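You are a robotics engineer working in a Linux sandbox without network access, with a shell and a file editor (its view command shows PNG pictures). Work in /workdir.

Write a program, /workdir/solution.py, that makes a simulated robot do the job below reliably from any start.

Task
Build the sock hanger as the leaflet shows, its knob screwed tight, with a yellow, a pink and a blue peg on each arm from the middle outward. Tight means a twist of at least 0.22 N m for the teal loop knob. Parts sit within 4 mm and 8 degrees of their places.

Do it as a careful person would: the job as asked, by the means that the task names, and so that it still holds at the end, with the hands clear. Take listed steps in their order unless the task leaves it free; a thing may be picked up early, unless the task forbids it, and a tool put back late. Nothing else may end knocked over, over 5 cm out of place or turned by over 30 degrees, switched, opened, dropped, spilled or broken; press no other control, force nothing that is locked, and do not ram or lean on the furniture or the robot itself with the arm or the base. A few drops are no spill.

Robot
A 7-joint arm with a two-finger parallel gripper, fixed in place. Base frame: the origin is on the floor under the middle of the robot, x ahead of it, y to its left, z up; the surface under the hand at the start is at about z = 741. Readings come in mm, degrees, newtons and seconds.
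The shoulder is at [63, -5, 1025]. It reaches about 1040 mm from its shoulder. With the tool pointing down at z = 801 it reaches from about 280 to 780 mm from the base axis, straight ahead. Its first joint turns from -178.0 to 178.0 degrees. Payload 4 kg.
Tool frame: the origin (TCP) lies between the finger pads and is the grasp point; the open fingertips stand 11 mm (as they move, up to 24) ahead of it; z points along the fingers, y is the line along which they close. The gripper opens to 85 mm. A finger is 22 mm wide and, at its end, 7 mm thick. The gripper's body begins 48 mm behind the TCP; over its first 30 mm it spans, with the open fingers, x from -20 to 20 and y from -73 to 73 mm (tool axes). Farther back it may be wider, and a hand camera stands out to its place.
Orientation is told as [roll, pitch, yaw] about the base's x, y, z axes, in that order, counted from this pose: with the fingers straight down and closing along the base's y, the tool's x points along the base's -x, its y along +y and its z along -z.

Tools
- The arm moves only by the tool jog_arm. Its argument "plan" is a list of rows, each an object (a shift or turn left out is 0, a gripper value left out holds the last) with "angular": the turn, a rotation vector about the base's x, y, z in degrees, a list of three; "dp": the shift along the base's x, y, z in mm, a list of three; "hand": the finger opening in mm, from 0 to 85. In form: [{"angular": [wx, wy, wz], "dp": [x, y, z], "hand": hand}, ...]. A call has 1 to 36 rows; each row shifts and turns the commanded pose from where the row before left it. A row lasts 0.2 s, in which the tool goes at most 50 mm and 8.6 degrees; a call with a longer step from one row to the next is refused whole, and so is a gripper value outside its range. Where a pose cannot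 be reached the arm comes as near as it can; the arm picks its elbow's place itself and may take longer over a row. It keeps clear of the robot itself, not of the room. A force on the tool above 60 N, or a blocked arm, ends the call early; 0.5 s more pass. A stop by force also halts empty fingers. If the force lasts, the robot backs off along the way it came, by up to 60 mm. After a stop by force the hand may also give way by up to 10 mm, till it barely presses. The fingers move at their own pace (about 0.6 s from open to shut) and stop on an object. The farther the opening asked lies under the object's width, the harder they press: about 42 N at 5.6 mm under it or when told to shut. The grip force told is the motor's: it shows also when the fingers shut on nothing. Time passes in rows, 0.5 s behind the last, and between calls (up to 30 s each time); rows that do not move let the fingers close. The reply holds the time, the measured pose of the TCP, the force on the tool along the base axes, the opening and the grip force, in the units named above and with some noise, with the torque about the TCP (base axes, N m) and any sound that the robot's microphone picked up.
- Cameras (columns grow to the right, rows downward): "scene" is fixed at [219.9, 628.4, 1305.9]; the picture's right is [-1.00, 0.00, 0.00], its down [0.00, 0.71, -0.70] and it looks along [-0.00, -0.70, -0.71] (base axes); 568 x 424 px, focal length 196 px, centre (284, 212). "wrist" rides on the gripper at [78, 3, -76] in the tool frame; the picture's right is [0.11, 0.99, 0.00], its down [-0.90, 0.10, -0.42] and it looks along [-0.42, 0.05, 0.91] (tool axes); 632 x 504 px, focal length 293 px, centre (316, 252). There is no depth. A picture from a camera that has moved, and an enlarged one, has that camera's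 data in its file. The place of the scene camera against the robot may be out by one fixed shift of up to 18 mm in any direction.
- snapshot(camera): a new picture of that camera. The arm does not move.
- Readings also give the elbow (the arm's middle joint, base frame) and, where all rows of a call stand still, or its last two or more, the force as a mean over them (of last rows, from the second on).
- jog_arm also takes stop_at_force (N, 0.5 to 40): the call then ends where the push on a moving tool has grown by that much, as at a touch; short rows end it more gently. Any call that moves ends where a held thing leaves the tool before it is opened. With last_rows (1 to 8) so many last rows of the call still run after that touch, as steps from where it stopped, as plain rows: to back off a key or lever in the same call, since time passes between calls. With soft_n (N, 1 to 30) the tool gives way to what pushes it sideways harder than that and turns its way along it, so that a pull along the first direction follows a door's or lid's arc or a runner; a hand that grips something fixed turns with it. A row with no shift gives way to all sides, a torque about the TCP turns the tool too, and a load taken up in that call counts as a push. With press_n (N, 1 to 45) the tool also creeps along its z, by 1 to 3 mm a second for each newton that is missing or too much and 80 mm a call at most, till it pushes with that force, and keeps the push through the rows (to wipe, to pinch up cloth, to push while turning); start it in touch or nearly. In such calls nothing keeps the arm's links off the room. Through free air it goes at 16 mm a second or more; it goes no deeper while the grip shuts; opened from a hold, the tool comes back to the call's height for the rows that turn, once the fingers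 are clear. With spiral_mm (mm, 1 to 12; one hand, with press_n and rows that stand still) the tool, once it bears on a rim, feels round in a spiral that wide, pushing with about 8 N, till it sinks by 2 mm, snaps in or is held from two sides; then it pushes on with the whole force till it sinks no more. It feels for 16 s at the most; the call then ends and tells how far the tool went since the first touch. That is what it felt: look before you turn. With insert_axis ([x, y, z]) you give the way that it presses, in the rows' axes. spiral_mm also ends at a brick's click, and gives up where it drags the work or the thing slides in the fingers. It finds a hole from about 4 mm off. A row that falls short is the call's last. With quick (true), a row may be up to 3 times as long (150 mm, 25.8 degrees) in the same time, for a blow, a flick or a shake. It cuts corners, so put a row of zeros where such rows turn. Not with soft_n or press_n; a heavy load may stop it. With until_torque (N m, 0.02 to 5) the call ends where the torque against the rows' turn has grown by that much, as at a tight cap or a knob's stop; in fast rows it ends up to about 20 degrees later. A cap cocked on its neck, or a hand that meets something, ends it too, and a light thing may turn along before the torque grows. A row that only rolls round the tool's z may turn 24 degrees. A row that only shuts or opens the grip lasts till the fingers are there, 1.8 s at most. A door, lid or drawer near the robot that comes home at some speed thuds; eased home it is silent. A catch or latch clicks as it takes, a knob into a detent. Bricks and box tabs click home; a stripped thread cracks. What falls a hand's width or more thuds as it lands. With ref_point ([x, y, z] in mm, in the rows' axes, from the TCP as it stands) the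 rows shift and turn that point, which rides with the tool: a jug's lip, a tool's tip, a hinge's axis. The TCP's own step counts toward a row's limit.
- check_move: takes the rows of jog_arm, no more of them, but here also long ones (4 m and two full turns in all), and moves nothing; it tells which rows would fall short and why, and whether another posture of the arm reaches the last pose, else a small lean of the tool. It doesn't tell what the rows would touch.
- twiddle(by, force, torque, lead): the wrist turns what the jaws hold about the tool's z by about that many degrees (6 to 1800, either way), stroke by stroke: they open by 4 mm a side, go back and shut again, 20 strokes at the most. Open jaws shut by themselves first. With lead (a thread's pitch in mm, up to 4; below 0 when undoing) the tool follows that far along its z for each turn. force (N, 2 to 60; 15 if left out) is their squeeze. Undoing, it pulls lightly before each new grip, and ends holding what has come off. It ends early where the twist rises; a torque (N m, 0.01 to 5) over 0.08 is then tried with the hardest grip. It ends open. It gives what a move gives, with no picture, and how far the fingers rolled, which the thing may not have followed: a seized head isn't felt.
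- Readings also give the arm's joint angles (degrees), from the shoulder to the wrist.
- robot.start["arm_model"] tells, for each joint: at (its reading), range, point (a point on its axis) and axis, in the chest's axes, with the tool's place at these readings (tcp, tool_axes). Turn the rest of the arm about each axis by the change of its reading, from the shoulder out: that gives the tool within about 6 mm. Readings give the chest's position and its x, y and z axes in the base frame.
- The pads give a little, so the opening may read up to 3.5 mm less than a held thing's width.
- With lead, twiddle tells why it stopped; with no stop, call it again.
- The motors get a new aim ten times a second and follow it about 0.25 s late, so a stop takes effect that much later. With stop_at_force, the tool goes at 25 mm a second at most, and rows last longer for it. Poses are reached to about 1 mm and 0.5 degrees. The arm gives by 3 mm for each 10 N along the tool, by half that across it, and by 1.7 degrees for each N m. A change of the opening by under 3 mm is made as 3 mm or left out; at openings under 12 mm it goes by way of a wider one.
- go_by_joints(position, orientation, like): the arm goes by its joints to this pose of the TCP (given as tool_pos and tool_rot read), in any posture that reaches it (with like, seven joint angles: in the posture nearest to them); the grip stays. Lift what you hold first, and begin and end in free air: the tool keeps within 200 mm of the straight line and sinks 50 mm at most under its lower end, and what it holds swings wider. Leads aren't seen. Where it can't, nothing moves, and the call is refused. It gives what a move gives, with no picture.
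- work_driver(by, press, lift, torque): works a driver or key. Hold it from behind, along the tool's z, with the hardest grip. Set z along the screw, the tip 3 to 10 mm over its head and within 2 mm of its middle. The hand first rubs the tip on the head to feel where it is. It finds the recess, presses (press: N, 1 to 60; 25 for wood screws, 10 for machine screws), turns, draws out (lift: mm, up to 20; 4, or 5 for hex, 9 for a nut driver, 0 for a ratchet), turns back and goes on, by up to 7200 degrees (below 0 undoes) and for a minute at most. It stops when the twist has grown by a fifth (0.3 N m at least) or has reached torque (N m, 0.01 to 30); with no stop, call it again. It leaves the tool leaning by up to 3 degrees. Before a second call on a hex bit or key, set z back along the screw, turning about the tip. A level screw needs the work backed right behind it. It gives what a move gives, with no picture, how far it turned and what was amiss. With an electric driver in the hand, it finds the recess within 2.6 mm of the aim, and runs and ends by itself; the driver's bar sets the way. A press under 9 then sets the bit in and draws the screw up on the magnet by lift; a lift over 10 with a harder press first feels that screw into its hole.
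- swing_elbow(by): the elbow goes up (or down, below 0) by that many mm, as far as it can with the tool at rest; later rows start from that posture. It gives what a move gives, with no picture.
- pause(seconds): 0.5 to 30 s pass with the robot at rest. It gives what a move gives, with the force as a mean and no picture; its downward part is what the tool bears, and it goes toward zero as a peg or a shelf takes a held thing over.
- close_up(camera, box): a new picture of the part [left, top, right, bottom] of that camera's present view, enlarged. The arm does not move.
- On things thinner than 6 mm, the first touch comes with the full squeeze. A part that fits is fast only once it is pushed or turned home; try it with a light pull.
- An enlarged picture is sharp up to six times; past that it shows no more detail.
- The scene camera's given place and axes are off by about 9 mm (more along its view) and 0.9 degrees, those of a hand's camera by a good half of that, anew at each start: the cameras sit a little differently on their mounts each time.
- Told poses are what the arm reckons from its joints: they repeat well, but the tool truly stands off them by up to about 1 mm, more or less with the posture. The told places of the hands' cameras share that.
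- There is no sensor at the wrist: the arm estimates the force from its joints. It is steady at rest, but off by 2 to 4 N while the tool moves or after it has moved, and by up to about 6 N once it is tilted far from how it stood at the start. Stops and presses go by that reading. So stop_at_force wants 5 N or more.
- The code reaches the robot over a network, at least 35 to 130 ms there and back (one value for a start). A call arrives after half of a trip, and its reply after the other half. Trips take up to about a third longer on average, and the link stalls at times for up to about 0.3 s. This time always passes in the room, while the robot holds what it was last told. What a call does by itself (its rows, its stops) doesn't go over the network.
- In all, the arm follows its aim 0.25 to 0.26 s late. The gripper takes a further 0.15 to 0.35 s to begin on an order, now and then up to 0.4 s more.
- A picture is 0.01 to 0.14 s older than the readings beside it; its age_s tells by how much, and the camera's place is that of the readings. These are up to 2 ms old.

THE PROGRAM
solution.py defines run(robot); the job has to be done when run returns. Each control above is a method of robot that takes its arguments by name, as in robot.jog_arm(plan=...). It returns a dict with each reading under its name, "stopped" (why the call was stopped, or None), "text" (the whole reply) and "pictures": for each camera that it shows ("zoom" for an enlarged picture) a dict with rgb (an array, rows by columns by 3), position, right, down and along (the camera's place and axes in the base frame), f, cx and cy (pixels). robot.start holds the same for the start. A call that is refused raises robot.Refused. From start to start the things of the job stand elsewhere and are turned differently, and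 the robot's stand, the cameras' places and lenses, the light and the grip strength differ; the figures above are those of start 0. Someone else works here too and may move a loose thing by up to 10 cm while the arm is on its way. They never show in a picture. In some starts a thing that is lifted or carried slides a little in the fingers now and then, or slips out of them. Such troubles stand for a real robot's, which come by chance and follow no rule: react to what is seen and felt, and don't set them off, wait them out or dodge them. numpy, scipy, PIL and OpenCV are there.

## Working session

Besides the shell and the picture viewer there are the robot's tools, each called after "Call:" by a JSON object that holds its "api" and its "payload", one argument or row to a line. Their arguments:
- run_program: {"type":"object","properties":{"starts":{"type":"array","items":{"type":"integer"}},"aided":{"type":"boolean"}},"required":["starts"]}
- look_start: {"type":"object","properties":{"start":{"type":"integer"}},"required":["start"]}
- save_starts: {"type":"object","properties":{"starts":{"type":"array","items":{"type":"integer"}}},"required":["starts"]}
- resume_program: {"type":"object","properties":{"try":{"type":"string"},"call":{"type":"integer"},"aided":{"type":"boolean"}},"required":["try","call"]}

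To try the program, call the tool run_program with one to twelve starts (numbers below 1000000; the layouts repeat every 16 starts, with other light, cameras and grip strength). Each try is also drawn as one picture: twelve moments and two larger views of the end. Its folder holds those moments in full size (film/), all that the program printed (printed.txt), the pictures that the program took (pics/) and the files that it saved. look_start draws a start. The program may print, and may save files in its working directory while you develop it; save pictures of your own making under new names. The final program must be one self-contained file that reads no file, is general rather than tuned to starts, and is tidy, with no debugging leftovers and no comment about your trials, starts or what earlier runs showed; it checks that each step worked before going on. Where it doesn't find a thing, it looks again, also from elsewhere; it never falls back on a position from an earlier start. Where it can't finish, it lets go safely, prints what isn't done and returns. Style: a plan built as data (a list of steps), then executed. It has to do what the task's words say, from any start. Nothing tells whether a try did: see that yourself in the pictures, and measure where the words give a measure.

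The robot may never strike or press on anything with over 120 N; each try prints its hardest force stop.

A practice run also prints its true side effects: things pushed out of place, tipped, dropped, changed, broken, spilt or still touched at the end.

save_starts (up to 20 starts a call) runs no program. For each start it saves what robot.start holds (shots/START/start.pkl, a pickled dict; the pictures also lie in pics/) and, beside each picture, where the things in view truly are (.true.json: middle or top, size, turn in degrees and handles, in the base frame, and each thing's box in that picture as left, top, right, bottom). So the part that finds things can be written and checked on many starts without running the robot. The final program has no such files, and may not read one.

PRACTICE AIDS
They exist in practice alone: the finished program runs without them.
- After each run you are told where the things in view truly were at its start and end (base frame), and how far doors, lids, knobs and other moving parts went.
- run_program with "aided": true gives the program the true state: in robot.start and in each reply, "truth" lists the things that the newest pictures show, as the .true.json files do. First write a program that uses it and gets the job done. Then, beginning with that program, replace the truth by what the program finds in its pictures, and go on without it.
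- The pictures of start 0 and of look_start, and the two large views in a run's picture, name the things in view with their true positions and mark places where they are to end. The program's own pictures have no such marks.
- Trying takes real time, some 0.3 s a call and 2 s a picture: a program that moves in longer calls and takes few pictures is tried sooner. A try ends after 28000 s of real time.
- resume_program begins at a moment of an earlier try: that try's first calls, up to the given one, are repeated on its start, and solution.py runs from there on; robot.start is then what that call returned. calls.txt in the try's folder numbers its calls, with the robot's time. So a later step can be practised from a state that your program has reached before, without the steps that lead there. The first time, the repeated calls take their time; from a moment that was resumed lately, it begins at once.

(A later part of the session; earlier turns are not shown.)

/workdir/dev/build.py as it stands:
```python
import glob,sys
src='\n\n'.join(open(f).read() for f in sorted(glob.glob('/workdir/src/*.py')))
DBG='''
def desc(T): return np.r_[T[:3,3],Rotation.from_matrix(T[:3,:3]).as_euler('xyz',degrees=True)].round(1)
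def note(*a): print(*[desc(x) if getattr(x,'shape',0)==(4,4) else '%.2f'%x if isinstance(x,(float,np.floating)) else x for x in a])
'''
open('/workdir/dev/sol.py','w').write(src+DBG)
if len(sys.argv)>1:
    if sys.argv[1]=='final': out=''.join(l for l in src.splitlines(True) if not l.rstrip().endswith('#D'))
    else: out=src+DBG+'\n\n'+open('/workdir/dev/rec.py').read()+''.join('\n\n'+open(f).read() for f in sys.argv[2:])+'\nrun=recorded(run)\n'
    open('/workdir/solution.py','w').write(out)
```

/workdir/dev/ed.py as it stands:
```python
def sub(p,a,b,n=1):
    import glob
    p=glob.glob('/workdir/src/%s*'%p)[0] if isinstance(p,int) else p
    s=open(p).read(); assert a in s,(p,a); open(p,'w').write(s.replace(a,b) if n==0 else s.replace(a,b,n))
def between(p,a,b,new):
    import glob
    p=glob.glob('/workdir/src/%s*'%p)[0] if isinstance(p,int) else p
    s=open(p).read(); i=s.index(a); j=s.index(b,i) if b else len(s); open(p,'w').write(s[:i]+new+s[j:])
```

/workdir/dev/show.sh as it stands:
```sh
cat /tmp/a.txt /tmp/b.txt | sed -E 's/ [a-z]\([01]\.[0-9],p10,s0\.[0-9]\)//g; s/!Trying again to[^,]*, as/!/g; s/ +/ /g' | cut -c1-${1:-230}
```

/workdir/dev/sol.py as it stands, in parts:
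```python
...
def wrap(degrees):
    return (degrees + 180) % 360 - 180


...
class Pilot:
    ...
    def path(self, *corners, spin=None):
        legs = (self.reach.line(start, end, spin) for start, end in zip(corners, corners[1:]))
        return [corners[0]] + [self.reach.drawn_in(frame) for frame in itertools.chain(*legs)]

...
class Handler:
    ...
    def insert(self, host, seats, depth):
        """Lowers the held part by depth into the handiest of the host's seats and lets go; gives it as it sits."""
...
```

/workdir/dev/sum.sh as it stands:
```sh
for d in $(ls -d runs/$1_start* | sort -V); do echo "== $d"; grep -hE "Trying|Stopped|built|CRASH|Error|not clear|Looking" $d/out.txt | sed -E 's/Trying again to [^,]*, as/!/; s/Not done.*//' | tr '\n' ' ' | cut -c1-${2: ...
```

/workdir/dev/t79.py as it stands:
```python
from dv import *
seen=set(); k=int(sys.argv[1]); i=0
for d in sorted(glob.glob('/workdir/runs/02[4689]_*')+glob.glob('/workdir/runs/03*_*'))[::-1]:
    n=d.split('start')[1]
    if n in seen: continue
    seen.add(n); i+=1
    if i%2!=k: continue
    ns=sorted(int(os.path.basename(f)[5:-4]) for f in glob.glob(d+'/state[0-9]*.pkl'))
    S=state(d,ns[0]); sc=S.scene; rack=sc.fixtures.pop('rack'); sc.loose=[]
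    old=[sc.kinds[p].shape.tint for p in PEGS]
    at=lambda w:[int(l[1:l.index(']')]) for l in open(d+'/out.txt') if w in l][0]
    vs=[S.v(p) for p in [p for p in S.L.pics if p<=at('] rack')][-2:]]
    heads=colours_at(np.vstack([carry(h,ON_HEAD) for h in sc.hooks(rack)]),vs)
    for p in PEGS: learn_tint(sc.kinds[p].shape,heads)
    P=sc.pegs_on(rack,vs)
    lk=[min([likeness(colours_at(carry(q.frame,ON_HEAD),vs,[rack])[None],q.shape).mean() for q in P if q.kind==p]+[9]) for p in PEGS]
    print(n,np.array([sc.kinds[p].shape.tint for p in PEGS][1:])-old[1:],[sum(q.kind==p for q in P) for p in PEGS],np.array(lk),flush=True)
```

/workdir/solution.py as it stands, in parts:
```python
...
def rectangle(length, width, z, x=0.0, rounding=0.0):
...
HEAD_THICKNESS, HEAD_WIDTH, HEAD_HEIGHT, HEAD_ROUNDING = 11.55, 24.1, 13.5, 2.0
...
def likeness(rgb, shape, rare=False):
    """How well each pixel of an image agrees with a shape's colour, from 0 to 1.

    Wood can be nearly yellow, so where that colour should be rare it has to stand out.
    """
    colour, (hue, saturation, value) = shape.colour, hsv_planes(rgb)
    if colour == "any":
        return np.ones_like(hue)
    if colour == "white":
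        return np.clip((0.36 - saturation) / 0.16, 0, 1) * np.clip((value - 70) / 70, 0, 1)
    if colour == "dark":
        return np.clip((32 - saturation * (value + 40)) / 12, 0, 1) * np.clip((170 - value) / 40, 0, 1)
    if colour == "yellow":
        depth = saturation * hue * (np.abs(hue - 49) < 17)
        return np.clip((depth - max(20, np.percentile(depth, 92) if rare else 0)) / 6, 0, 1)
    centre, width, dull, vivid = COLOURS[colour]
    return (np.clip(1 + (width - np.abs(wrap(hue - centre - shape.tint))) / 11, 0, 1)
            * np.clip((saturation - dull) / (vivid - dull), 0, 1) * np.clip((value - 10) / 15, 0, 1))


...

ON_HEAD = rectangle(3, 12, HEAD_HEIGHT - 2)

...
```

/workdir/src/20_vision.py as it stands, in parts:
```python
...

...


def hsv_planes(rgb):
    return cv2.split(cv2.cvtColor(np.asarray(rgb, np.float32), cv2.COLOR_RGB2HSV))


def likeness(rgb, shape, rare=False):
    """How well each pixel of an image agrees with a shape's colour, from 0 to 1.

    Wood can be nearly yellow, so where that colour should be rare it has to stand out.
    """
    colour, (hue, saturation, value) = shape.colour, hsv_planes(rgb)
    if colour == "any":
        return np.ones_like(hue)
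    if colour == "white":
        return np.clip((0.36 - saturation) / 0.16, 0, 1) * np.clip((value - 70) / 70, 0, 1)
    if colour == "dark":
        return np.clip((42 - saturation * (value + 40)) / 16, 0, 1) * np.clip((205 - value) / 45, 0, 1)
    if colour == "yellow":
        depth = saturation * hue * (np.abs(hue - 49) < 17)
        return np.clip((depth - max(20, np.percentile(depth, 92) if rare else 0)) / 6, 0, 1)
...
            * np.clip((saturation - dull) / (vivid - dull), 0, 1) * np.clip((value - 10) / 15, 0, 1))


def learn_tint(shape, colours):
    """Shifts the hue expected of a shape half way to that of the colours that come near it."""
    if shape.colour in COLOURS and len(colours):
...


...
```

View /tmp/m.png

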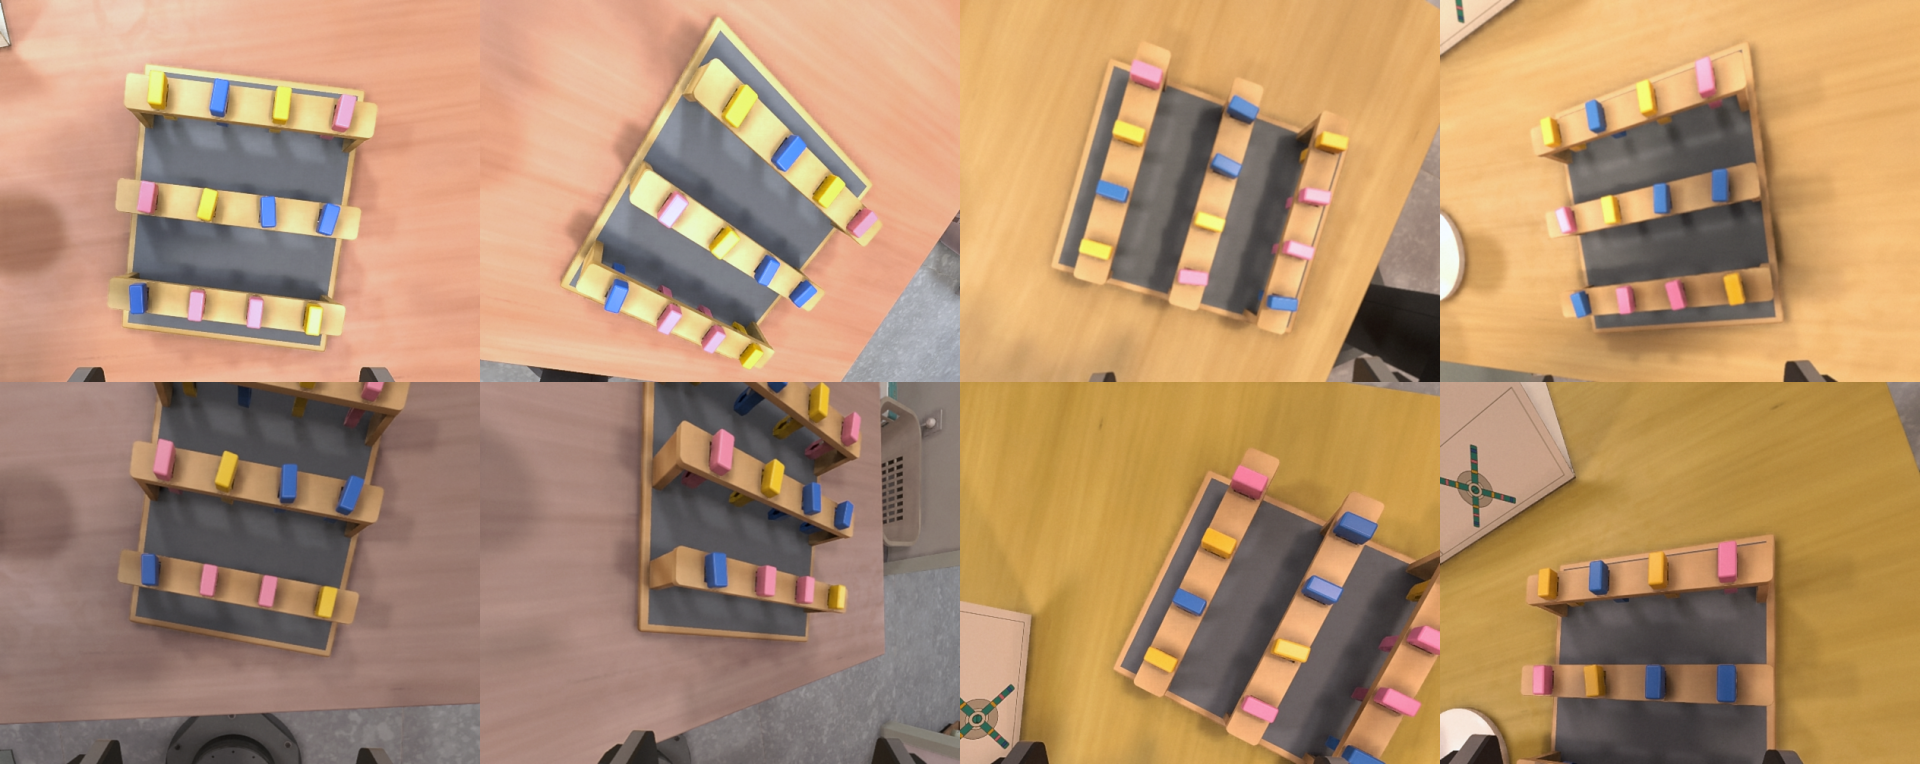

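```bash
cd /workdir; python3 - <<'E'
import sys; sys.path.insert(0,'dev')
from ed import *
between(20,"# Hue in degrees, its tolerance","def hsv_planes",'''# Hue in degrees, its tolerances down and up, and the saturations between which a colour starts to count.
# Pink turns violet where it is overexposed.
COLOURS = {"teal": (155, 43, 43, 0.13, 0.28), "blue": (223, 15, 15, 0.12, 0.30), "pink": (343, 45, 16, 0.10, 0.24)}


''')
sub(20,'''    centre, width, dull, vivid = COLOURS[colour]
    return (np.clip(1 + (width - np.abs(wrap(hue - centre - shape.tint))) / 11, 0, 1)
''','''    centre, down, up, dull, vivid = COLOURS[colour]
    off = wrap(hue - centre - shape.tint)
    return (np.clip(1 + np.minimum(down + off, up - off) / 11, 0, 1)
''')
sub(20,'''        (centre, _, dull, _), (hue, saturation, _) = COLOURS[shape.colour], hsv_planes(colours[None])
        near = (np.abs(wrap(hue - centre)) < 35) & (saturation > dull)
        shape.tint = np.median(wrap(hue - centre)[near]) / 2 if near.any() else 0.0
''','''        hue, saturation, _ = hsv_planes(colours[None])
        off = wrap(hue - COLOURS[shape.colour][0])
        near = (np.abs(off) < 35) & (saturation > 0.12)
        shape.tint = np.median(off[near]) / 2 if near.any() else 0.0
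''')
E
(python3 dev/t79.py 0 >/tmp/a.txt 2>&1 & sleep 3; python3 dev/t79.py 1 > /tmp/b.txt 2>&1; wait); cat /tmp/a.txt /tmp/b.txt | grep -E "^(79|62|75|72|36) |rror"; cat /tmp/a.txt /tmp/b.txt | grep -v "4, 4, 4"
(python3 dev/dry2.py 0 1 0 1 2 3 4 5 6 7 >/tmp/a.txt 2>&1 & sleep 2; python3 dev/dry2.py 0 1 8 9 10 11 12 13 14 15 >/tmp/b.txt 2>&1; wait; sh dev/show.sh)
```

```text
79 [-0.84 -0.25] [4, 4, 4] [0.5  0.36 1.  ]
75 [0.01 0.  ] [4, 4, 4] [0.84 0.66 0.95]
72 [0. 0.] [4, 4, 4] [0.79 0.63 1.  ]
62 [0.39 0.  ] [4, 4, 4] [1.   0.49 1.  ]
36 [-1.36 -2.79] [4, 4, 4] [0.5  0.68 0.87]
65 [0.16 0.36] [3, 4, 4] [0.72 1.   0.91]
47 [ 0.48 -2.16] [3, 4, 3] [0.91 1.   1.  ]
0/0 ok 11s short 0
1/0 ok 10s short 0 k(0.6,p5,s0.0)
2/0 ok 12s short 0 a(1.3,p2.5,s0.1) a(4.0,p10,s0.0) DOWN[493 586 777 0 0 -4]
3/0 ok 11s short 0 a(0.8,p2.5,s0.0) a(0.8,p3.5,s0.0) a(3.0,p10,s0.0) b(8.3,p10,s0.0)
4/0 ok 23s short 0 DOWN[637 168 750 0 0 -5] a(0.0,p7,s0.0) a(1.4,p2.5,s0.0) DOWN[518 508 786 0 0 -5]
5/0 ok 13s short 0 DOWN[ 565 506 776 -174 90 0]
6/0 ok 16s short 0 DOWN[554 257 742 82 0 43] a(2.0,p10,s0.0) k(1.0,p7,s0.0) b(2.6,p10,s0.0)
7/0 ok 10s short 0 a(0.0,p3.5,s0.0)
8/0 ok 12s short 0 a(0.1,p2.5,s0.0) a(0.1,p2.5,s0.0) a(2.9,p10,s0.0) DOWN[459 553 787 0 0 -28]
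9/0 ok 12s short 0 a(0.0,p2.5,s0.0) a(3.0,p10,s0.0) DOWN[478 538 768 0 0 -16]
10/0 ok 34s short 0 a(0.1,p7,s0.0) a(2.9,p10,s0.0) DOWN[477 470 776 0 0 -4] k(15.0,p10,s0.7) DOWN[503 365 757 64 90 0] DOWN[549 483 766 94 90 0]
11/0 ok 17s short 0 a(3.5,p10,s0.0) DOWN[470 600 778 0 0 31] DOWN[538 578 767 131 -90 0]
12/0 ok 17s short 0 DOWN[ 547 123 762 90 60 -177] a(0.1,p7,s0.0)
13/0 ok 14s short 0 a(0.3,p2.5,s0.0) DOWN[461 544 785 0 0 7] DOWN[461 544 785 0 0 7] p(0.3,p10,s1.0)
14/0 ok 13s short 0 a(2.7,p10,s0.2) DOWN[550 559 776 0 0 176] a(3.1,p10,s0.0)
15/0 ok 12s short 0 a(3.4,p10,s0.0) DOWN[492 625 776 0 0 17]
```

```bash
cd /workdir; python3 - <<'E'
import sys; sys.path.insert(0,'dev')
from ed import *
sub(30,"ON_HEAD = rectangle(3, 12, HEAD_HEIGHT - 2)","ON_HEAD = np.vstack([rectangle(5, 14, z) for z in (4, HEAD_HEIGHT - 2)])")
E
(python3 dev/t79.py 0 >/tmp/a.txt 2>&1 & sleep 3; python3 dev/t79.py 1 > /tmp/b.txt 2>&1; wait); cat /tmp/a.txt /tmp/b.txt | sort -n | sed -E 's/ \[[^]]*\]//' | paste - - - - -; python3 dev/build.py dev; wc -l solution.py
```

```text
32 [4, 4, 4] [0.85 1.   1.  ]	33 [4, 4, 4] [1. 1. 1.]	34 [4, 4, 4] [0.65 1.   1.  ]	35 [4, 4, 4] [0.91 0.98 0.99]	36 [4, 4, 4] [0.74 0.83 0.96]
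37 [4, 4, 4] [0.85 0.91 1.  ]	38 [4, 4, 4] [1. 1. 1.]	39 [4, 4, 4] [0.88 1.   1.  ]	40 [4, 4, 4] [0.99 0.99 1.  ]	41 [4, 4, 4] [0.94 1.   1.  ]
42 [4, 4, 4] [0.96 0.96 1.  ]	43 [4, 4, 4] [0.78 0.99 1.  ]	44 [4, 4, 4] [0.8  0.96 1.  ]	45 [4, 4, 4] [0.69 0.81 0.98]	46 [4, 4, 4] [0.97 1.   1.  ]
47 [3, 4, 3] [0.95 1.   1.  ]	48 [4, 4, 4] [0.77 0.98 1.  ]	49 [4, 4, 4] [1. 1. 1.]	50 [4, 4, 4] [0.84 1.   1.  ]	51 [4, 4, 4] [0.91 1.   1.  ]
52 [4, 4, 4] [1.   0.96 1.  ]	53 [4, 4, 4] [0.96 0.99 1.  ]	54 [4, 4, 4] [0.86 1.   1.  ]	55 [4, 4, 4] [1.   0.95 1.  ]	56 [4, 4, 4] [0.87 0.97 0.98]
57 [4, 4, 4] [1. 1. 1.]	58 [4, 4, 4] [0.86 1.   1.  ]	59 [4, 4, 4] [1.   0.95 1.  ]	60 [4, 4, 4] [0.71 1.   1.  ]	61 [4, 4, 4] [0.91 0.95 1.  ]
62 [4, 4, 4] [1.  0.7 1. ]	63 [4, 4, 4] [0.74 0.98 1.  ]	64 [4, 4, 4] [0.75 0.97 1.  ]	65 [3, 4, 4] [0.81 1.   0.97]	66 [4, 4, 4] [1.   0.99 1.  ]
67 [4, 4, 4] [0.81 1.   1.  ]	68 [4, 4, 4] [0.96 1.   1.  ]	69 [4, 4, 4] [0.99 0.99 0.97]	70 [4, 4, 4] [1.   0.98 1.  ]	71 [4, 4, 4] [1. 1. 1.]
72 [4, 4, 4] [0.92 0.75 0.95]	73 [4, 4, 4] [0.96 0.98 1.  ]	74 [4, 4, 4] [0.82 0.97 1.  ]	75 [4, 4, 4] [0.94 0.88 0.96]	76 [4, 4, 4] [0.97 1.   1.  ]
77 [4, 4, 4] [0.92 1.   1.  ]	78 [4, 4, 4] [0.65 0.89 1.  ]	79 [4, 4, 4] [0.56 0.46 1.  ]	80 [4, 4, 4] [1. 1. 1.]	81 [4, 4, 4] [0.73 1.   1.  ]
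82 [4, 4, 4] [0.58 0.98 0.91]	83 [4, 4, 4] [0.94 1.   1.  ]	84 [4, 4, 4] [0.71 1.   1.  ]	85 [4, 4, 4] [1. 1. 1.]	86 [4, 4, 4] [1. 1. 1.]
2565 solution.py
```

Call:
{"api": "run_program", "payload": {
  "starts": [82,79,87,88,89,90,91,92,93,94,95,96]
}}

```text
start 82: the program ran to its end; ended at 1532 s after 799 calls; force stops 0; side effects: none; picture: runs/031_start82/film.png
truly, at the start (base frame, mm): sock hanger stand middle [590.0, 281.0, 836.0], turned -66.0 degrees; teal hanger arm middle [556.0, 718.0, 772.0], turned -4.0 degrees; teal hanger arm middle [549.0, 660.0, 772.0], turned 7.0 degrees; teal hanger arm middle [560.0, 616.0, 772.0], turned 1.0 degrees; teal hanger arm middle [498.0, 557.0, 770.0], turned -23.0 degrees; white hub cover middle [695.0, 676.0, 763.0], turned 34.0 degrees; teal loop knob middle [701.0, 459.0, 764.0], turned -1.0 degrees; yellow hanging peg middle [601.0, -68.0, 790.0], turned 93.0 degrees; yellow hanging peg middle [445.0, -122.0, 790.0], turned 92.0 degrees; yellow hanging peg middle [520.0, -25.0, 790.0], turned -79.0 degrees; yellow hanging peg middle [597.0, 25.0, 790.0], turned 98.0 degrees; pink hanging peg middle [440.0, -29.0, 790.0], turned 93.0 degrees; pink hanging peg middle [603.0, -115.0, 790.0], turned 93.0 degrees; pink hanging peg middle [442.0, -75.0, 790.0], turned -85.0 degrees; pink hanging peg middle [517.0, 21.0, 790.0], turned 93.0 degrees; blue hanging peg middle [524.0, -119.0, 790.0], turned 95.0 degrees
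truly, at the end (base frame, mm): sock hanger stand middle [590.0, 281.0, 836.0], turned -66.0 degrees; teal hanger arm middle [559.0, 198.0, 892.0], turned -110.0 degrees; teal hanger arm middle [673.0, 250.0, 891.0], turned -20.0 degrees; teal hanger arm middle [621.0, 364.0, 891.0], turned 70.0 degrees; teal hanger arm middle [508.0, 313.0, 892.0], turned 159.0 degrees; white hub cover middle [590.0, 280.0, 912.0], turned 93.0 degrees; teal loop knob middle [590.0, 281.0, 938.0], turned 26.0 degrees; yellow hanging peg middle [656.0, 257.0, 891.0], turned 160.0 degrees; yellow hanging peg middle [525.0, 306.0, 891.0], turned 159.0 degrees; yellow hanging peg middle [565.0, 215.0, 891.0], turned 70.0 degrees; yellow hanging peg middle [615.0, 347.0, 891.0], turned -110.0 degrees; pink hanging peg middle [553.0, 179.0, 891.0], turned -110.0 degrees; pink hanging peg middle [628.0, 382.0, 891.0], turned 68.0 degrees; pink hanging peg middle [490.0, 319.0, 891.0], turned -21.0 degrees; pink hanging peg middle [692.0, 244.0, 891.0], turned -20.0 degrees; blue hanging peg middle [540.0, 144.0, 891.0], turned 69.0 degrees

start 79: the program ran to its end; ended at 1435 s after 821 calls; force stops 0; side effects: none; picture: runs/031_start79/film.png
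truly, at the start (base frame, mm): sock hanger stand middle [637.0, 309.0, 838.0], turned 83.0 degrees; teal hanger arm middle [558.0, 668.0, 770.0], turned -21.0 degrees; teal hanger arm middle [540.0, 618.0, 770.0], turned -12.0 degrees; teal hanger arm middle [549.0, 557.0, 770.0], turned -11.0 degrees; teal hanger arm middle [532.0, 512.0, 770.0], turned -4.0 degrees; white hub cover middle [694.0, 627.0, 761.0], turned -167.0 degrees; teal loop knob middle [680.0, 517.0, 771.0], turned 83.0 degrees; yellow hanging peg middle [719.0, -63.0, 789.0], turned 80.0 degrees; yellow hanging peg middle [546.0, -83.0, 789.0], turned 80.0 degrees; yellow hanging peg middle [645.0, 0.0, 789.0], turned -109.0 degrees; yellow hanging peg middle [736.0, 34.0, 789.0], turned 80.0 degrees; pink hanging peg middle [563.0, 14.0, 789.0], turned 80.0 degrees; pink hanging peg middle [711.0, -111.0, 789.0], turned 75.0 degrees; pink hanging peg middle [555.0, -35.0, 789.0], turned 80.0 degrees; pink hanging peg middle [654.0, 48.0, 789.0], turned -104.0 degrees; blue hanging peg middle [629.0, -97.0, 789.0], turned -109.0 degrees
truly, at the end (base frame, mm): sock hanger stand middle [637.0, 308.0, 838.0], turned 75.0 degrees; teal hanger arm middle [717.0, 354.0, 896.0], turned 29.0 degrees; teal hanger arm middle [591.0, 388.0, 896.0], turned 120.0 degrees; teal hanger arm middle [683.0, 228.0, 896.0], turned -61.0 degrees; teal hanger arm middle [557.0, 262.0, 896.0], turned -151.0 degrees; white hub cover middle [637.0, 307.0, 918.0], turned 92.0 degrees; teal loop knob middle [637.0, 308.0, 945.0], turned -146.0 degrees; yellow hanging peg middle [573.0, 273.0, 895.0], turned 29.0 degrees; yellow hanging peg middle [700.0, 345.0, 895.0], turned 29.0 degrees; yellow hanging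 peg middle [673.0, 244.0, 895.0], turned -61.0 degrees; yellow hanging peg middle [600.0, 371.0, 895.0], turned 120.0 degrees; pink hanging peg middle [692.0, 210.0, 895.0], turned 119.0 degrees; pink hanging peg middle [539.0, 253.0, 895.0], turned 30.0 degrees; pink hanging peg middle [736.0, 364.0, 895.0], turned 30.0 degrees; pink hanging peg middle [580.0, 405.0, 895.0], turned -60.0 degrees; blue hanging peg middle [711.0, 176.0, 895.0], turned -60.0 degrees

start 87: the program ran to its end; ended at 1269 s after 692 calls; force stops 0; side effects: none; picture: runs/031_start87/film.png
truly, at the start (base frame, mm): sock hanger stand middle [439.0, 232.0, 836.0], turned 162.0 degrees; teal hanger arm middle [399.0, 541.0, 769.0], turned 8.0 degrees; teal hanger arm middle [406.0, 488.0, 769.0], turned 8.0 degrees; teal hanger arm middle [408.0, 435.0, 769.0], turned 1.0 degrees; teal hanger arm middle [416.0, 387.0, 769.0], turned 4.0 degrees; white hub cover middle [548.0, 528.0, 760.0], turned -85.0 degrees; teal loop knob middle [573.0, 390.0, 765.0], turned -83.0 degrees; yellow hanging peg middle [592.0, -75.0, 787.0], turned 97.0 degrees; yellow hanging peg middle [437.0, -144.0, 787.0], turned 97.0 degrees; yellow hanging peg middle [505.0, -38.0, 787.0], turned 97.0 degrees; yellow hanging peg middle [580.0, 20.0, 787.0], turned 89.0 degrees; pink hanging peg middle [424.0, -48.0, 787.0], turned 97.0 degrees; pink hanging peg middle [599.0, -123.0, 787.0], turned -84.0 degrees; pink hanging peg middle [430.0, -96.0, 787.0], turned 97.0 degrees; pink hanging peg middle [499.0, 10.0, 787.0], turned 106.0 degrees; blue hanging peg middle [518.0, -133.0, 787.0], turned 97.0 degrees
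truly, at the end (base frame, mm): sock hanger stand middle [439.0, 232.0, 836.0], turned 162.0 degrees; teal hanger arm middle [358.0, 191.0, 892.0], turned -153.0 degrees; teal hanger arm middle [521.0, 272.0, 892.0], turned 27.0 degrees; teal hanger arm middle [480.0, 150.0, 892.0], turned -64.0 degrees; teal hanger arm middle [399.0, 313.0, 892.0], turned 116.0 degrees; white hub cover middle [439.0, 232.0, 914.0], turned -22.0 degrees; teal loop knob middle [439.0, 232.0, 940.0], turned 35.0 degrees; yellow hanging peg middle [375.0, 199.0, 891.0], turned -153.0 degrees; yellow hanging peg middle [504.0, 265.0, 891.0], turned 26.0 degrees; yellow hanging peg middle [407.0, 297.0, 891.0], turned 116.0 degrees; yellow hanging peg middle [472.0, 166.0, 891.0], turned 117.0 degrees; pink hanging peg middle [341.0, 182.0, 891.0], turned -153.0 degrees; pink hanging peg middle [390.0, 331.0, 891.0], turned -63.0 degrees; pink hanging peg middle [539.0, 282.0, 891.0], turned 27.0 degrees; pink hanging peg middle [489.0, 132.0, 891.0], turned 116.0 degrees; blue hanging peg middle [573.0, 299.0, 891.0], turned 27.0 degrees

start 88: the program ran to its end; ended at 1792 s after 1047 calls; force stops 0; side effects: none; picture: runs/031_start88/film.png
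truly, at the start (base frame, mm): sock hanger stand middle [514.0, 283.0, 849.0], turned -147.0 degrees; teal hanger arm middle [522.0, 665.0, 779.0], turned -8.0 degrees; teal hanger arm middle [533.0, 609.0, 781.0], turned 4.0 degrees; teal hanger arm middle [513.0, 553.0, 781.0], turned -9.0 degrees; teal hanger arm middle [511.0, 498.0, 781.0], turned -19.0 degrees; white hub cover middle [674.0, 607.0, 771.0], turned -95.0 degrees; teal loop knob middle [667.0, 511.0, 782.0], turned -80.0 degrees; yellow hanging peg middle [561.0, -86.0, 800.0], turned 97.0 degrees; yellow hanging peg middle [390.0, -130.0, 800.0], turned 83.0 degrees; yellow hanging peg middle [478.0, -34.0, 800.0], turned -95.0 degrees; yellow hanging peg middle [564.0, 13.0, 800.0], turned -98.0 degrees; pink hanging peg middle [393.0, -31.0, 800.0], turned 97.0 degrees; pink hanging peg middle [559.0, -136.0, 800.0], turned -97.0 degrees; pink hanging peg middle [391.0, -80.0, 800.0], turned 94.0 degrees; pink hanging peg middle [479.0, 16.0, 800.0], turned 88.0 degrees; blue hanging peg middle [474.0, -133.0, 800.0], turned 98.0 degrees
truly, at the end (base frame, mm): sock hanger stand middle [514.0, 283.0, 849.0], turned -147.0 degrees; teal hanger arm middle [606.0, 263.0, 908.0], turned -13.0 degrees; teal hanger arm middle [533.0, 375.0, 908.0], turned 79.0 degrees; teal hanger arm middle [498.0, 191.0, 908.0], turned -99.0 degrees; teal hanger arm middle [422.0, 302.0, 908.0], turned 169.0 degrees; white hub cover middle [515.0, 283.0, 930.0], turned 162.0 degrees; teal loop knob middle [514.0, 283.0, 958.0], turned 116.0 degrees; yellow hanging peg middle [500.0, 209.0, 907.0], turned 81.0 degrees; yellow hanging peg middle [529.0, 357.0, 907.0], turned 77.0 degrees; yellow hanging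 peg middle [441.0, 297.0, 907.0], turned -11.0 degrees; yellow hanging peg middle [587.0, 267.0, 907.0], turned 167.0 degrees; pink hanging peg middle [389.0, -131.0, 800.0], turned 89.0 degrees; pink hanging peg middle [402.0, 305.0, 907.0], turned -12.0 degrees; pink hanging peg middle [495.0, 171.0, 907.0], turned 81.0 degrees; pink hanging peg middle [536.0, 395.0, 907.0], turned 77.0 degrees; blue hanging peg middle [474.0, -133.0, 800.0], turned 98.0 degrees

start 89: the program ran to its end; ended at 1483 s after 825 calls; force stops 0; side effects: none; picture: runs/031_start89/film.png
truly, at the start (base frame, mm): sock hanger stand middle [545.0, 180.0, 829.0], turned 30.0 degrees; teal hanger arm middle [582.0, 606.0, 745.0], turned -10.0 degrees; teal hanger arm middle [541.0, 536.0, 762.0], turned -6.0 degrees; teal hanger arm middle [526.0, 482.0, 762.0], turned -17.0 degrees; teal hanger arm middle [522.0, 403.0, 757.0], turned 1.0 degrees; white hub cover middle [680.0, 510.0, 753.0], turned 0.0 degrees; teal loop knob middle [661.0, 411.0, 763.0], turned 48.0 degrees; yellow hanging peg middle [729.0, -46.0, 780.0], turned 97.0 degrees; yellow hanging peg middle [585.0, -139.0, 780.0], turned -65.0 degrees; yellow hanging peg middle [636.0, -23.0, 780.0], turned -83.0 degrees; yellow hanging peg middle [701.0, 47.0, 780.0], turned 105.0 degrees; pink hanging peg middle [557.0, -46.0, 780.0], turned 97.0 degrees; pink hanging peg middle [742.0, -92.0, 780.0], turned 106.0 degrees; pink hanging peg middle [571.0, -93.0, 780.0], turned -71.0 degrees; pink hanging peg middle [623.0, 23.0, 780.0], turned 106.0 degrees; blue hanging peg middle [663.0, -116.0, 780.0], turned 106.0 degrees
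truly, at the end (base frame, mm): sock hanger stand middle [545.0, 180.0, 829.0], turned 30.0 degrees; teal hanger arm middle [634.0, 156.0, 886.0], turned -15.0 degrees; teal hanger arm middle [521.0, 93.0, 886.0], turned -105.0 degrees; teal hanger arm middle [457.0, 204.0, 886.0], turned 165.0 degrees; teal hanger arm middle [569.0, 269.0, 886.0], turned 75.0 degrees; white hub cover middle [546.0, 180.0, 907.0], turned -124.0 degrees; teal loop knob middle [545.0, 180.0, 934.0], turned -89.0 degrees; yellow hanging peg middle [525.0, 110.0, 885.0], turned 74.0 degrees; yellow hanging peg middle [563.0, 251.0, 885.0], turned -105.0 degrees; yellow hanging peg middle [476.0, 199.0, 885.0], turned -15.0 degrees; yellow hanging peg middle [616.0, 161.0, 885.0], turned -15.0 degrees; pink hanging peg middle [515.0, 73.0, 885.0], turned 75.0 degrees; pink hanging peg middle [653.0, 150.0, 885.0], turned 166.0 degrees; pink hanging peg middle [439.0, 208.0, 885.0], turned -15.0 degrees; pink hanging peg middle [573.0, 288.0, 885.0], turned 76.0 degrees; blue hanging peg middle [691.0, 141.0, 885.0], turned -15.0 degrees

start 90: the program ran to its end; ended at 1577 s after 833 calls; force stops 0; side effects: none; picture: runs/031_start90/film.png
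truly, at the start (base frame, mm): sock hanger stand middle [611.0, 244.0, 834.0], turned -148.0 degrees; teal hanger arm middle [507.0, 657.0, 751.0], turned 144.0 degrees; teal hanger arm middle [538.0, 550.0, 770.0], turned -4.0 degrees; teal hanger arm middle [542.0, 493.0, 770.0], turned 0.0 degrees; teal hanger arm middle [530.0, 446.0, 770.0], turned -4.0 degrees; white hub cover middle [680.0, 559.0, 761.0], turned -54.0 degrees; teal loop knob middle [666.0, 441.0, 765.0], turned -148.0 degrees; yellow hanging peg middle [655.0, -96.0, 787.0], turned 80.0 degrees; yellow hanging peg middle [497.0, -144.0, 787.0], turned 90.0 degrees; yellow hanging peg middle [575.0, -50.0, 787.0], turned -80.0 degrees; yellow hanging peg middle [654.0, -4.0, 787.0], turned 90.0 degrees; pink hanging peg middle [496.0, -51.0, 787.0], turned 90.0 degrees; pink hanging peg middle [655.0, -143.0, 787.0], turned -100.0 degrees; pink hanging peg middle [497.0, -97.0, 787.0], turned -94.0 degrees; pink hanging peg middle [575.0, -4.0, 787.0], turned -93.0 degrees; blue hanging peg middle [576.0, -143.0, 787.0], turned 86.0 degrees
truly, at the end (base frame, mm): sock hanger stand middle [611.0, 244.0, 834.0], turned -148.0 degrees; teal hanger arm middle [697.0, 224.0, 888.0], turned -13.0 degrees; teal hanger arm middle [631.0, 329.0, 888.0], turned 77.0 degrees; teal hanger arm middle [526.0, 263.0, 888.0], turned 167.0 degrees; teal hanger arm middle [592.0, 158.0, 888.0], turned -103.0 degrees; white hub cover middle [611.0, 243.0, 909.0], turned 5.0 degrees; teal loop knob middle [611.0, 244.0, 935.0], turned -9.0 degrees; yellow hanging peg middle [627.0, 312.0, 888.0], turned 77.0 degrees; yellow hanging peg middle [543.0, 259.0, 888.0], turned 167.0 degrees; yellow hanging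 peg middle [595.0, 176.0, 888.0], turned -103.0 degrees; yellow hanging peg middle [680.0, 228.0, 888.0], turned 167.0 degrees; pink hanging peg middle [587.0, 140.0, 888.0], turned 77.0 degrees; pink hanging peg middle [716.0, 219.0, 888.0], turned -13.0 degrees; pink hanging peg middle [507.0, 267.0, 888.0], turned -13.0 degrees; pink hanging peg middle [636.0, 349.0, 888.0], turned 77.0 degrees; blue hanging peg middle [578.0, 104.0, 888.0], turned 77.0 degrees
solution.py:2118: UserWarning: Gimbal lock detected. Setting third angle to zero since it is not possible to uniquely determine all angles.
  note("set down", move.goal.frame)  #D
solution.py:1954: UserWarning: Gimbal lock detected. Setting third angle to zero since it is not possible to uniquely determine all angles.
  note("take", part.kind, part.frame, "grip", grip.frame, grip.width, grip.cost, self.planner.play(part, grip))  #D

start 91: the program ran to its end; ended at 1642 s after 883 calls; force stops 0; side effects: none; picture: runs/031_start91/film.png
truly, at the start (base frame, mm): sock hanger stand middle [462.0, 345.0, 841.0], turned 47.0 degrees; teal hanger arm middle [483.0, 744.0, 752.0], turned 105.0 degrees; teal hanger arm middle [520.0, 644.0, 772.0], turned 19.0 degrees; teal hanger arm middle [521.0, 589.0, 772.0], turned 19.0 degrees; teal hanger arm middle [546.0, 529.0, 772.0], turned 22.0 degrees; white hub cover middle [660.0, 694.0, 762.0], turned 61.0 degrees; teal loop knob middle [675.0, 558.0, 767.0], turned -164.0 degrees; yellow hanging peg middle [607.0, -38.0, 791.0], turned 80.0 degrees; yellow hanging peg middle [430.0, -32.0, 791.0], turned -102.0 degrees; yellow hanging peg middle [542.0, 36.0, 791.0], turned 72.0 degrees; yellow hanging peg middle [638.0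, 57.0, 791.0], turned 72.0 degrees; pink hanging peg middle [461.0, 63.0, 791.0], turned -117.0 degrees; pink hanging peg middle [591.0, -85.0, 791.0], turned 62.0 degrees; pink hanging peg middle [445.0, 16.0, 791.0], turned 81.0 degrees; pink hanging peg middle [557.0, 84.0, 791.0], turned 72.0 degrees; blue hanging peg middle [510.0, -59.0, 791.0], turned -115.0 degrees
truly, at the end (base frame, mm): sock hanger stand middle [462.0, 346.0, 841.0], turned 46.0 degrees; teal hanger arm middle [462.0, 252.0, 900.0], turned -90.0 degrees; teal hanger arm middle [368.0, 345.0, 899.0], turned 180.0 degrees; teal hanger arm middle [556.0, 346.0, 899.0], turned 0.0 degrees; teal hanger arm middle [460.0, 440.0, 899.0], turned 92.0 degrees; white hub cover middle [462.0, 346.0, 922.0], turned 68.0 degrees; teal loop knob middle [462.0, 345.0, 950.0], turned -139.0 degrees; yellow hanging peg middle [461.0, 421.0, 899.0], turned -89.0 degrees; yellow hanging peg middle [461.0, 271.0, 899.0], turned -90.0 degrees; yellow hanging peg middle [387.0, 346.0, 898.0], turned 1.0 degrees; yellow hanging peg middle [536.0, 345.0, 898.0], turned 180.0 degrees; pink hanging peg middle [347.0, 346.0, 899.0], turned 180.0 degrees; pink hanging peg middle [577.0, 346.0, 898.0], turned -179.0 degrees; pink hanging peg middle [461.0, 232.0, 899.0], turned 90.0 degrees; pink hanging peg middle [460.0, 461.0, 899.0], turned -89.0 degrees; blue hanging peg middle [458.0, 501.0, 899.0], turned -88.0 degrees
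solution.py:2118: UserWarning: Gimbal lock detected. Setting third angle to zero since it is not possible to uniquely determine all angles.
  note("set down", move.goal.frame)  #D

start 92: the program ran to its end; ended at 1505 s after 801 calls; force stops 0; side effects: none; picture: runs/031_start92/film.png
truly, at the start (base frame, mm): sock hanger stand middle [699.0, 152.0, 841.0], turned -106.0 degrees; teal hanger arm middle [567.0, 481.0, 773.0], turned 26.0 degrees; teal hanger arm middle [623.0, 435.0, 775.0], turned 3.0 degrees; teal hanger arm middle [627.0, 382.0, 775.0], turned 3.0 degrees; teal hanger arm middle [630.0, 329.0, 775.0], turned 3.0 degrees; white hub cover middle [765.0, 464.0, 766.0], turned -56.0 degrees; teal loop knob middle [673.0, 259.0, 761.0], turned 46.0 degrees; yellow hanging peg middle [681.0, -173.0, 793.0], turned -105.0 degrees; yellow hanging peg middle [515.0, -201.0, 793.0], turned 83.0 degrees; yellow hanging peg middle [606.0, -117.0, 793.0], turned 83.0 degrees; yellow hanging peg middle [692.0, -79.0, 793.0], turned 83.0 degrees; pink hanging peg middle [527.0, -107.0, 793.0], turned 85.0 degrees; pink hanging peg middle [675.0, -220.0, 793.0], turned 83.0 degrees; pink hanging peg middle [521.0, -154.0, 793.0], turned 83.0 degrees; pink hanging peg middle [612.0, -70.0, 793.0], turned -96.0 degrees; blue hanging peg middle [595.0, -211.0, 793.0], turned 83.0 degrees
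truly, at the end (base frame, mm): sock hanger stand middle [699.0, 152.0, 841.0], turned -106.0 degrees; teal hanger arm middle [656.0, 230.0, 896.0], turned 119.0 degrees; teal hanger arm middle [778.0, 195.0, 896.0], turned 29.0 degrees; teal hanger arm middle [621.0, 108.0, 896.0], turned -151.0 degrees; teal hanger arm middle [743.0, 73.0, 896.0], turned -61.0 degrees; white hub cover middle [700.0, 152.0, 918.0], turned -159.0 degrees; teal loop knob middle [699.0, 152.0, 944.0], turned -6.0 degrees; yellow hanging peg middle [665.0, 214.0, 895.0], turned -62.0 degrees; yellow hanging peg middle [762.0, 186.0, 895.0], turned 30.0 degrees; yellow hanging peg middle [734.0, 89.0, 895.0], turned 119.0 degrees; yellow hanging peg middle [637.0, 117.0, 895.0], turned 29.0 degrees; pink hanging peg middle [795.0, 205.0, 895.0], turned -151.0 degrees; pink hanging peg middle [647.0, 247.0, 895.0], turned 118.0 degrees; pink hanging peg middle [752.0, 55.0, 895.0], turned 118.0 degrees; pink hanging peg middle [604.0, 99.0, 896.0], turned -151.0 degrees; blue hanging peg middle [770.0, 22.0, 896.0], turned 119.0 degrees
solution.py:1954: UserWarning: Gimbal lock detected. Setting third angle to zero since it is not possible to uniquely determine all angles.
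  note("take", part.kind, part.frame, "grip", grip.frame, grip.width, grip.cost, self.planner.play(part, grip))  #D

start 93: the program ran to its end; ended at 1334 s after 736 calls; force stops 0; side effects: none; picture: runs/031_start93/film.png
truly, at the start (base frame, mm): sock hanger stand middle [618.0, 322.0, 844.0], turned -145.0 degrees; teal hanger arm middle [500.0, 687.0, 779.0], turned 7.0 degrees; teal hanger arm middle [512.0, 647.0, 779.0], turned 9.0 degrees; teal hanger arm middle [512.0, 583.0, 779.0], turned 7.0 degrees; teal hanger arm middle [525.0, 525.0, 779.0], turned 20.0 degrees; white hub cover middle [645.0, 673.0, 770.0], turned 26.0 degrees; teal loop knob middle [668.0, 579.0, 780.0], turned 6.0 degrees; yellow hanging peg middle [731.0, 56.0, 797.0], turned 99.0 degrees; yellow hanging peg middle [580.0, -16.0, 797.0], turned 99.0 degrees; yellow hanging peg middle [644.0, 90.0, 797.0], turned 99.0 degrees; yellow hanging peg middle [715.0, 149.0, 797.0], turned -74.0 degrees; pink hanging peg middle [565.0, 77.0, 797.0], turned 108.0 degrees; pink hanging peg middle [738.0, 10.0, 797.0], turned 95.0 degrees; pink hanging peg middle [573.0, 30.0, 797.0], turned 99.0 degrees; pink hanging peg middle [636.0, 136.0, 797.0], turned -73.0 degrees; blue hanging peg middle [659.0, -3.0, 797.0], turned -77.0 degrees
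truly, at the end (base frame, mm): sock hanger stand middle [618.0, 323.0, 844.0], turned -147.0 degrees; teal hanger arm middle [530.0, 340.0, 900.0], turned 169.0 degrees; teal hanger arm middle [599.0, 236.0, 900.0], turned -102.0 degrees; teal hanger arm middle [636.0, 410.0, 900.0], turned 78.0 degrees; teal hanger arm middle [705.0, 305.0, 900.0], turned -11.0 degrees; white hub cover middle [617.0, 322.0, 921.0], turned -85.0 degrees; teal loop knob middle [618.0, 323.0, 947.0], turned 144.0 degrees; yellow hanging peg middle [687.0, 308.0, 899.0], turned 169.0 degrees; yellow hanging peg middle [602.0, 253.0, 899.0], turned 78.0 degrees; yellow hanging peg middle [633.0, 391.0, 899.0], turned 78.0 degrees; yellow hanging peg middle [548.0, 336.0, 899.0], turned -12.0 degrees; pink hanging peg middle [641.0, 429.0, 899.0], turned -101.0 degrees; pink hanging peg middle [724.0, 302.0, 899.0], turned 168.0 degrees; pink hanging peg middle [594.0, 217.0, 899.0], turned 78.0 degrees; pink hanging peg middle [512.0, 343.0, 899.0], turned -11.0 degrees; blue hanging peg middle [475.0, 351.0, 899.0], turned -11.0 degrees

start 94: the program ran to its end; ended at 1500 s after 830 calls; force stops 0; side effects: none; picture: runs/031_start94/film.png
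truly, at the start (base frame, mm): sock hanger stand middle [489.0, 359.0, 835.0], turned 83.0 degrees; teal hanger arm middle [459.0, 733.0, 751.0], turned 160.0 degrees; teal hanger arm middle [474.0, 652.0, 770.0], turned -6.0 degrees; teal hanger arm middle [456.0, 603.0, 770.0], turned -4.0 degrees; teal hanger arm middle [465.0, 548.0, 770.0], turned -18.0 degrees; white hub cover middle [610.0, 663.0, 761.0], turned 39.0 degrees; teal loop knob middle [591.0, 574.0, 771.0], turned -115.0 degrees; yellow hanging peg middle [613.0, -11.0, 788.0], turned 98.0 degrees; yellow hanging peg middle [461.0, -79.0, 788.0], turned -77.0 degrees; yellow hanging peg middle [528.0, 25.0, 788.0], turned 98.0 degrees; yellow hanging peg middle [601.0, 82.0, 788.0], turned 98.0 degrees; pink hanging peg middle [448.0, 14.0, 788.0], turned 98.0 degrees; pink hanging peg middle [620.0, -58.0, 788.0], turned 98.0 degrees; pink hanging peg middle [454.0, -33.0, 788.0], turned 106.0 degrees; pink hanging peg middle [521.0, 72.0, 788.0], turned 107.0 degrees; blue hanging peg middle [540.0, -69.0, 788.0], turned -91.0 degrees
truly, at the end (base frame, mm): sock hanger stand middle [487.0, 359.0, 835.0], turned 83.0 degrees; teal hanger arm middle [557.0, 414.0, 890.0], turned 38.0 degrees; teal hanger arm middle [542.0, 289.0, 890.0], turned -52.0 degrees; teal hanger arm middle [417.0, 305.0, 890.0], turned -143.0 degrees; teal hanger arm middle [434.0, 430.0, 890.0], turned 127.0 degrees; white hub cover middle [488.0, 358.0, 912.0], turned 74.0 degrees; teal loop knob middle [487.0, 359.0, 938.0], turned 172.0 degrees; yellow hanging peg middle [431.0, 316.0, 890.0], turned -143.0 degrees; yellow hanging peg middle [543.0, 404.0, 890.0], turned -142.0 degrees; yellow hanging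 peg middle [444.0, 416.0, 890.0], turned 127.0 degrees; yellow hanging peg middle [530.0, 303.0, 889.0], turned 129.0 degrees; pink hanging peg middle [401.0, 293.0, 890.0], turned -144.0 degrees; pink hanging peg middle [572.0, 427.0, 890.0], turned -143.0 degrees; pink hanging peg middle [421.0, 446.0, 890.0], turned 127.0 degrees; pink hanging peg middle [554.0, 274.0, 890.0], turned 129.0 degrees; blue hanging peg middle [372.0, 270.0, 890.0], turned 37.0 degrees

start 95: the program ran to its end; ended at 1964 s after 1073 calls; force stops 0; side effects: none; picture: runs/031_start95/film.png
truly, at the start (base frame, mm): sock hanger stand middle [637.0, 309.0, 838.0], turned 83.0 degrees; teal hanger arm middle [558.0, 668.0, 770.0], turned -21.0 degrees; teal hanger arm middle [540.0, 618.0, 770.0], turned -12.0 degrees; teal hanger arm middle [549.0, 557.0, 770.0], turned -11.0 degrees; teal hanger arm middle [532.0, 512.0, 770.0], turned -4.0 degrees; white hub cover middle [694.0, 627.0, 761.0], turned -167.0 degrees; teal loop knob middle [680.0, 517.0, 771.0], turned 83.0 degrees; yellow hanging peg middle [719.0, -63.0, 789.0], turned 80.0 degrees; yellow hanging peg middle [546.0, -83.0, 789.0], turned 80.0 degrees; yellow hanging peg middle [645.0, 0.0, 789.0], turned -109.0 degrees; yellow hanging peg middle [736.0, 34.0, 789.0], turned 80.0 degrees; pink hanging peg middle [563.0, 14.0, 789.0], turned 80.0 degrees; pink hanging peg middle [711.0, -111.0, 789.0], turned 75.0 degrees; pink hanging peg middle [555.0, -35.0, 789.0], turned 80.0 degrees; pink hanging peg middle [654.0, 48.0, 789.0], turned -104.0 degrees; blue hanging peg middle [629.0, -97.0, 789.0], turned -109.0 degrees
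truly, at the end (base frame, mm): sock hanger stand middle [637.0, 308.0, 838.0], turned 83.0 degrees; teal hanger arm middle [711.0, 365.0, 896.0], turned 38.0 degrees; teal hanger arm middle [581.0, 382.0, 896.0], turned 127.0 degrees; teal hanger arm middle [694.0, 235.0, 896.0], turned -52.0 degrees; teal hanger arm middle [564.0, 251.0, 896.0], turned -142.0 degrees; white hub cover middle [636.0, 308.0, 918.0], turned -131.0 degrees; teal loop knob middle [637.0, 308.0, 945.0], turned -120.0 degrees; yellow hanging peg middle [579.0, 263.0, 895.0], turned 38.0 degrees; yellow hanging peg middle [696.0, 353.0, 895.0], turned 38.0 degrees; yellow hanging peg middle [593.0, 367.0, 895.0], turned -53.0 degrees; yellow hanging peg middle [682.0, 250.0, 895.0], turned 127.0 degrees; pink hanging peg middle [706.0, 219.0, 895.0], turned 128.0 degrees; pink hanging peg middle [549.0, 239.0, 895.0], turned 38.0 degrees; pink hanging peg middle [728.0, 378.0, 895.0], turned -142.0 degrees; pink hanging peg middle [569.0, 398.0, 895.0], turned -53.0 degrees; blue hanging peg middle [731.0, 189.0, 895.0], turned -53.0 degrees

start 96: the program ran to its end; ended at 1397 s after 780 calls; force stops 0; side effects: none; picture: runs/031_start96/film.png
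truly, at the start (base frame, mm): sock hanger stand middle [478.0, 186.0, 838.0], turned -121.0 degrees; teal hanger arm middle [537.0, 578.0, 772.0], turned 1.0 degrees; teal hanger arm middle [517.0, 518.0, 772.0], turned -13.0 degrees; teal hanger arm middle [515.0, 463.0, 772.0], turned 0.0 degrees; teal hanger arm middle [493.0, 413.0, 772.0], turned -13.0 degrees; white hub cover middle [664.0, 506.0, 763.0], turned 47.0 degrees; teal loop knob middle [636.0, 412.0, 773.0], turned 55.0 degrees; yellow hanging peg middle [563.0, -141.0, 790.0], turned 71.0 degrees; yellow hanging peg middle [392.0, -139.0, 790.0], turned -116.0 degrees; yellow hanging peg middle [499.0, -71.0, 790.0], turned 73.0 degrees; yellow hanging peg middle [591.0, -49.0, 790.0], turned 73.0 degrees; pink hanging peg middle [420.0, -47.0, 790.0], turned -102.0 degrees; pink hanging peg middle [549.0, -187.0, 790.0], turned 73.0 degrees; pink hanging peg middle [406.0, -93.0, 790.0], turned 66.0 degrees; pink hanging peg middle [513.0, -25.0, 790.0], turned 73.0 degrees; blue hanging peg middle [471.0, -163.0, 790.0], turned 74.0 degrees
truly, at the end (base frame, mm): sock hanger stand middle [478.0, 186.0, 838.0], turned -122.0 degrees; teal hanger arm middle [457.0, 275.0, 895.0], turned 103.0 degrees; teal hanger arm middle [389.0, 166.0, 895.0], turned -168.0 degrees; teal hanger arm middle [498.0, 97.0, 895.0], turned -77.0 degrees; teal hanger arm middle [567.0, 206.0, 895.0], turned 13.0 degrees; white hub cover middle [478.0, 185.0, 917.0], turned -72.0 degrees; teal loop knob middle [478.0, 186.0, 943.0], turned 81.0 degrees; yellow hanging peg middle [462.0, 257.0, 894.0], turned 103.0 degrees; yellow hanging peg middle [493.0, 115.0, 894.0], turned -77.0 degrees; yellow hanging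 peg middle [408.0, 171.0, 894.0], turned 12.0 degrees; yellow hanging peg middle [548.0, 202.0, 894.0], turned -167.0 degrees; pink hanging peg middle [452.0, 294.0, 894.0], turned -77.0 degrees; pink hanging peg middle [586.0, 210.0, 894.0], turned -167.0 degrees; pink hanging peg middle [370.0, 163.0, 894.0], turned 13.0 degrees; pink hanging peg middle [502.0, 78.0, 894.0], turned 102.0 degrees; blue hanging peg middle [511.0, 40.0, 894.0], turned 103.0 degrees
```

```bash
cd /workdir; rm -rf /tmp/src_031; cp -r src /tmp/src_031; sh dev/sum.sh 031 | cut -c1-190; grep -H twists runs/031_start*/out.txt | cut -c1-150
```

```text
== runs/031_start79
[171] ! the arm does not lie as expected. [818] The hanger is built. 

== runs/031_start82
[56] ! the knob does not lie as expected. [796] The hanger is built. 

== runs/031_start87
[690] The hanger is built. 

== runs/031_start88
[169] ! the fingers did not get the arm. [653] ! the pink peg on arm 3 is not in its place. [716] ! the pink peg does not go in. [794] ! the pink peg does not go in. [869] ! the pink peg doe

== runs/031_start89
[177] ! the arm slipped out of the fingers. [651] ! the blue peg slipped out of the fingers. [822] The hanger is built. 

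== runs/031_start90
[830] The hanger is built. 

== runs/031_start91
[881] The hanger is built. 

== runs/031_start92
[735] ! the blue peg slipped out of the fingers. [799] The hanger is built. 

== runs/031_start93
[734] The hanger is built. 

== runs/031_start94
[828] The hanger is built. 

== runs/031_start95
[98] ! the arm slipped out of the fingers. [253] ! the arm 2 is not in its place. [298] ! the arm does not lie as expected. [325] ! the arm slipped out of the fingers. [1071] The hanger is b

== runs/031_start96
[777] The hanger is built. 

runs/031_start79/out.txt:[365] twists [0.07 0.03 0.06 0.04 0.05 0.19 0.33 0.45] 34.30
runs/031_start82/out.txt:[308] twists [0.41 0.33] 30.00
runs/031_start87/out.txt:[264] twists [0.3  0.39 0.51] 42.50
runs/031_start88/out.txt:[335] twists [0.31 0.47] 28.50
runs/031_start88/out.txt:[360] twists by loop [0.56 0.46] 27.30
runs/031_start89/out.txt:[327] twists [0.06 0.31 0.36 0.49] 30.90
runs/031_start90/out.txt:[360] twists [0.3  0.21 0.39 0.28 0.38] 37.70
runs/031_start91/out.txt:[345] twists [0.18 0.21 0.49 0.34] 37.00
runs/031_start92/out.txt:[317] twists [0.2  0.45 0.35] 27.60
runs/031_start92/out.txt:[338] twists by loop [0.49 0.44] 26.80
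runs/031_start93/out.txt:[298] twists [0.15 0.17 0.41 0.43] 36.30
runs/031_start94/out.txt:[306] twists [0.38 0.28 0.32 0.22 0.35] 27.70
runs/031_start94/out.txt:[330] twists by loop [0.57 0.45] 26.90
runs/031_start95/out.txt:[598] twists [0.22 0.38 0.39] 37.80
runs/031_start96/out.txt:[328] twists [0.2  0.03 0.34 0.21 0.06 0.47 0.19 0.32 0.32] 22.70
runs/031_start96/out.txt:[348] twists by loop [0.45 0.4 ] 22.90
```

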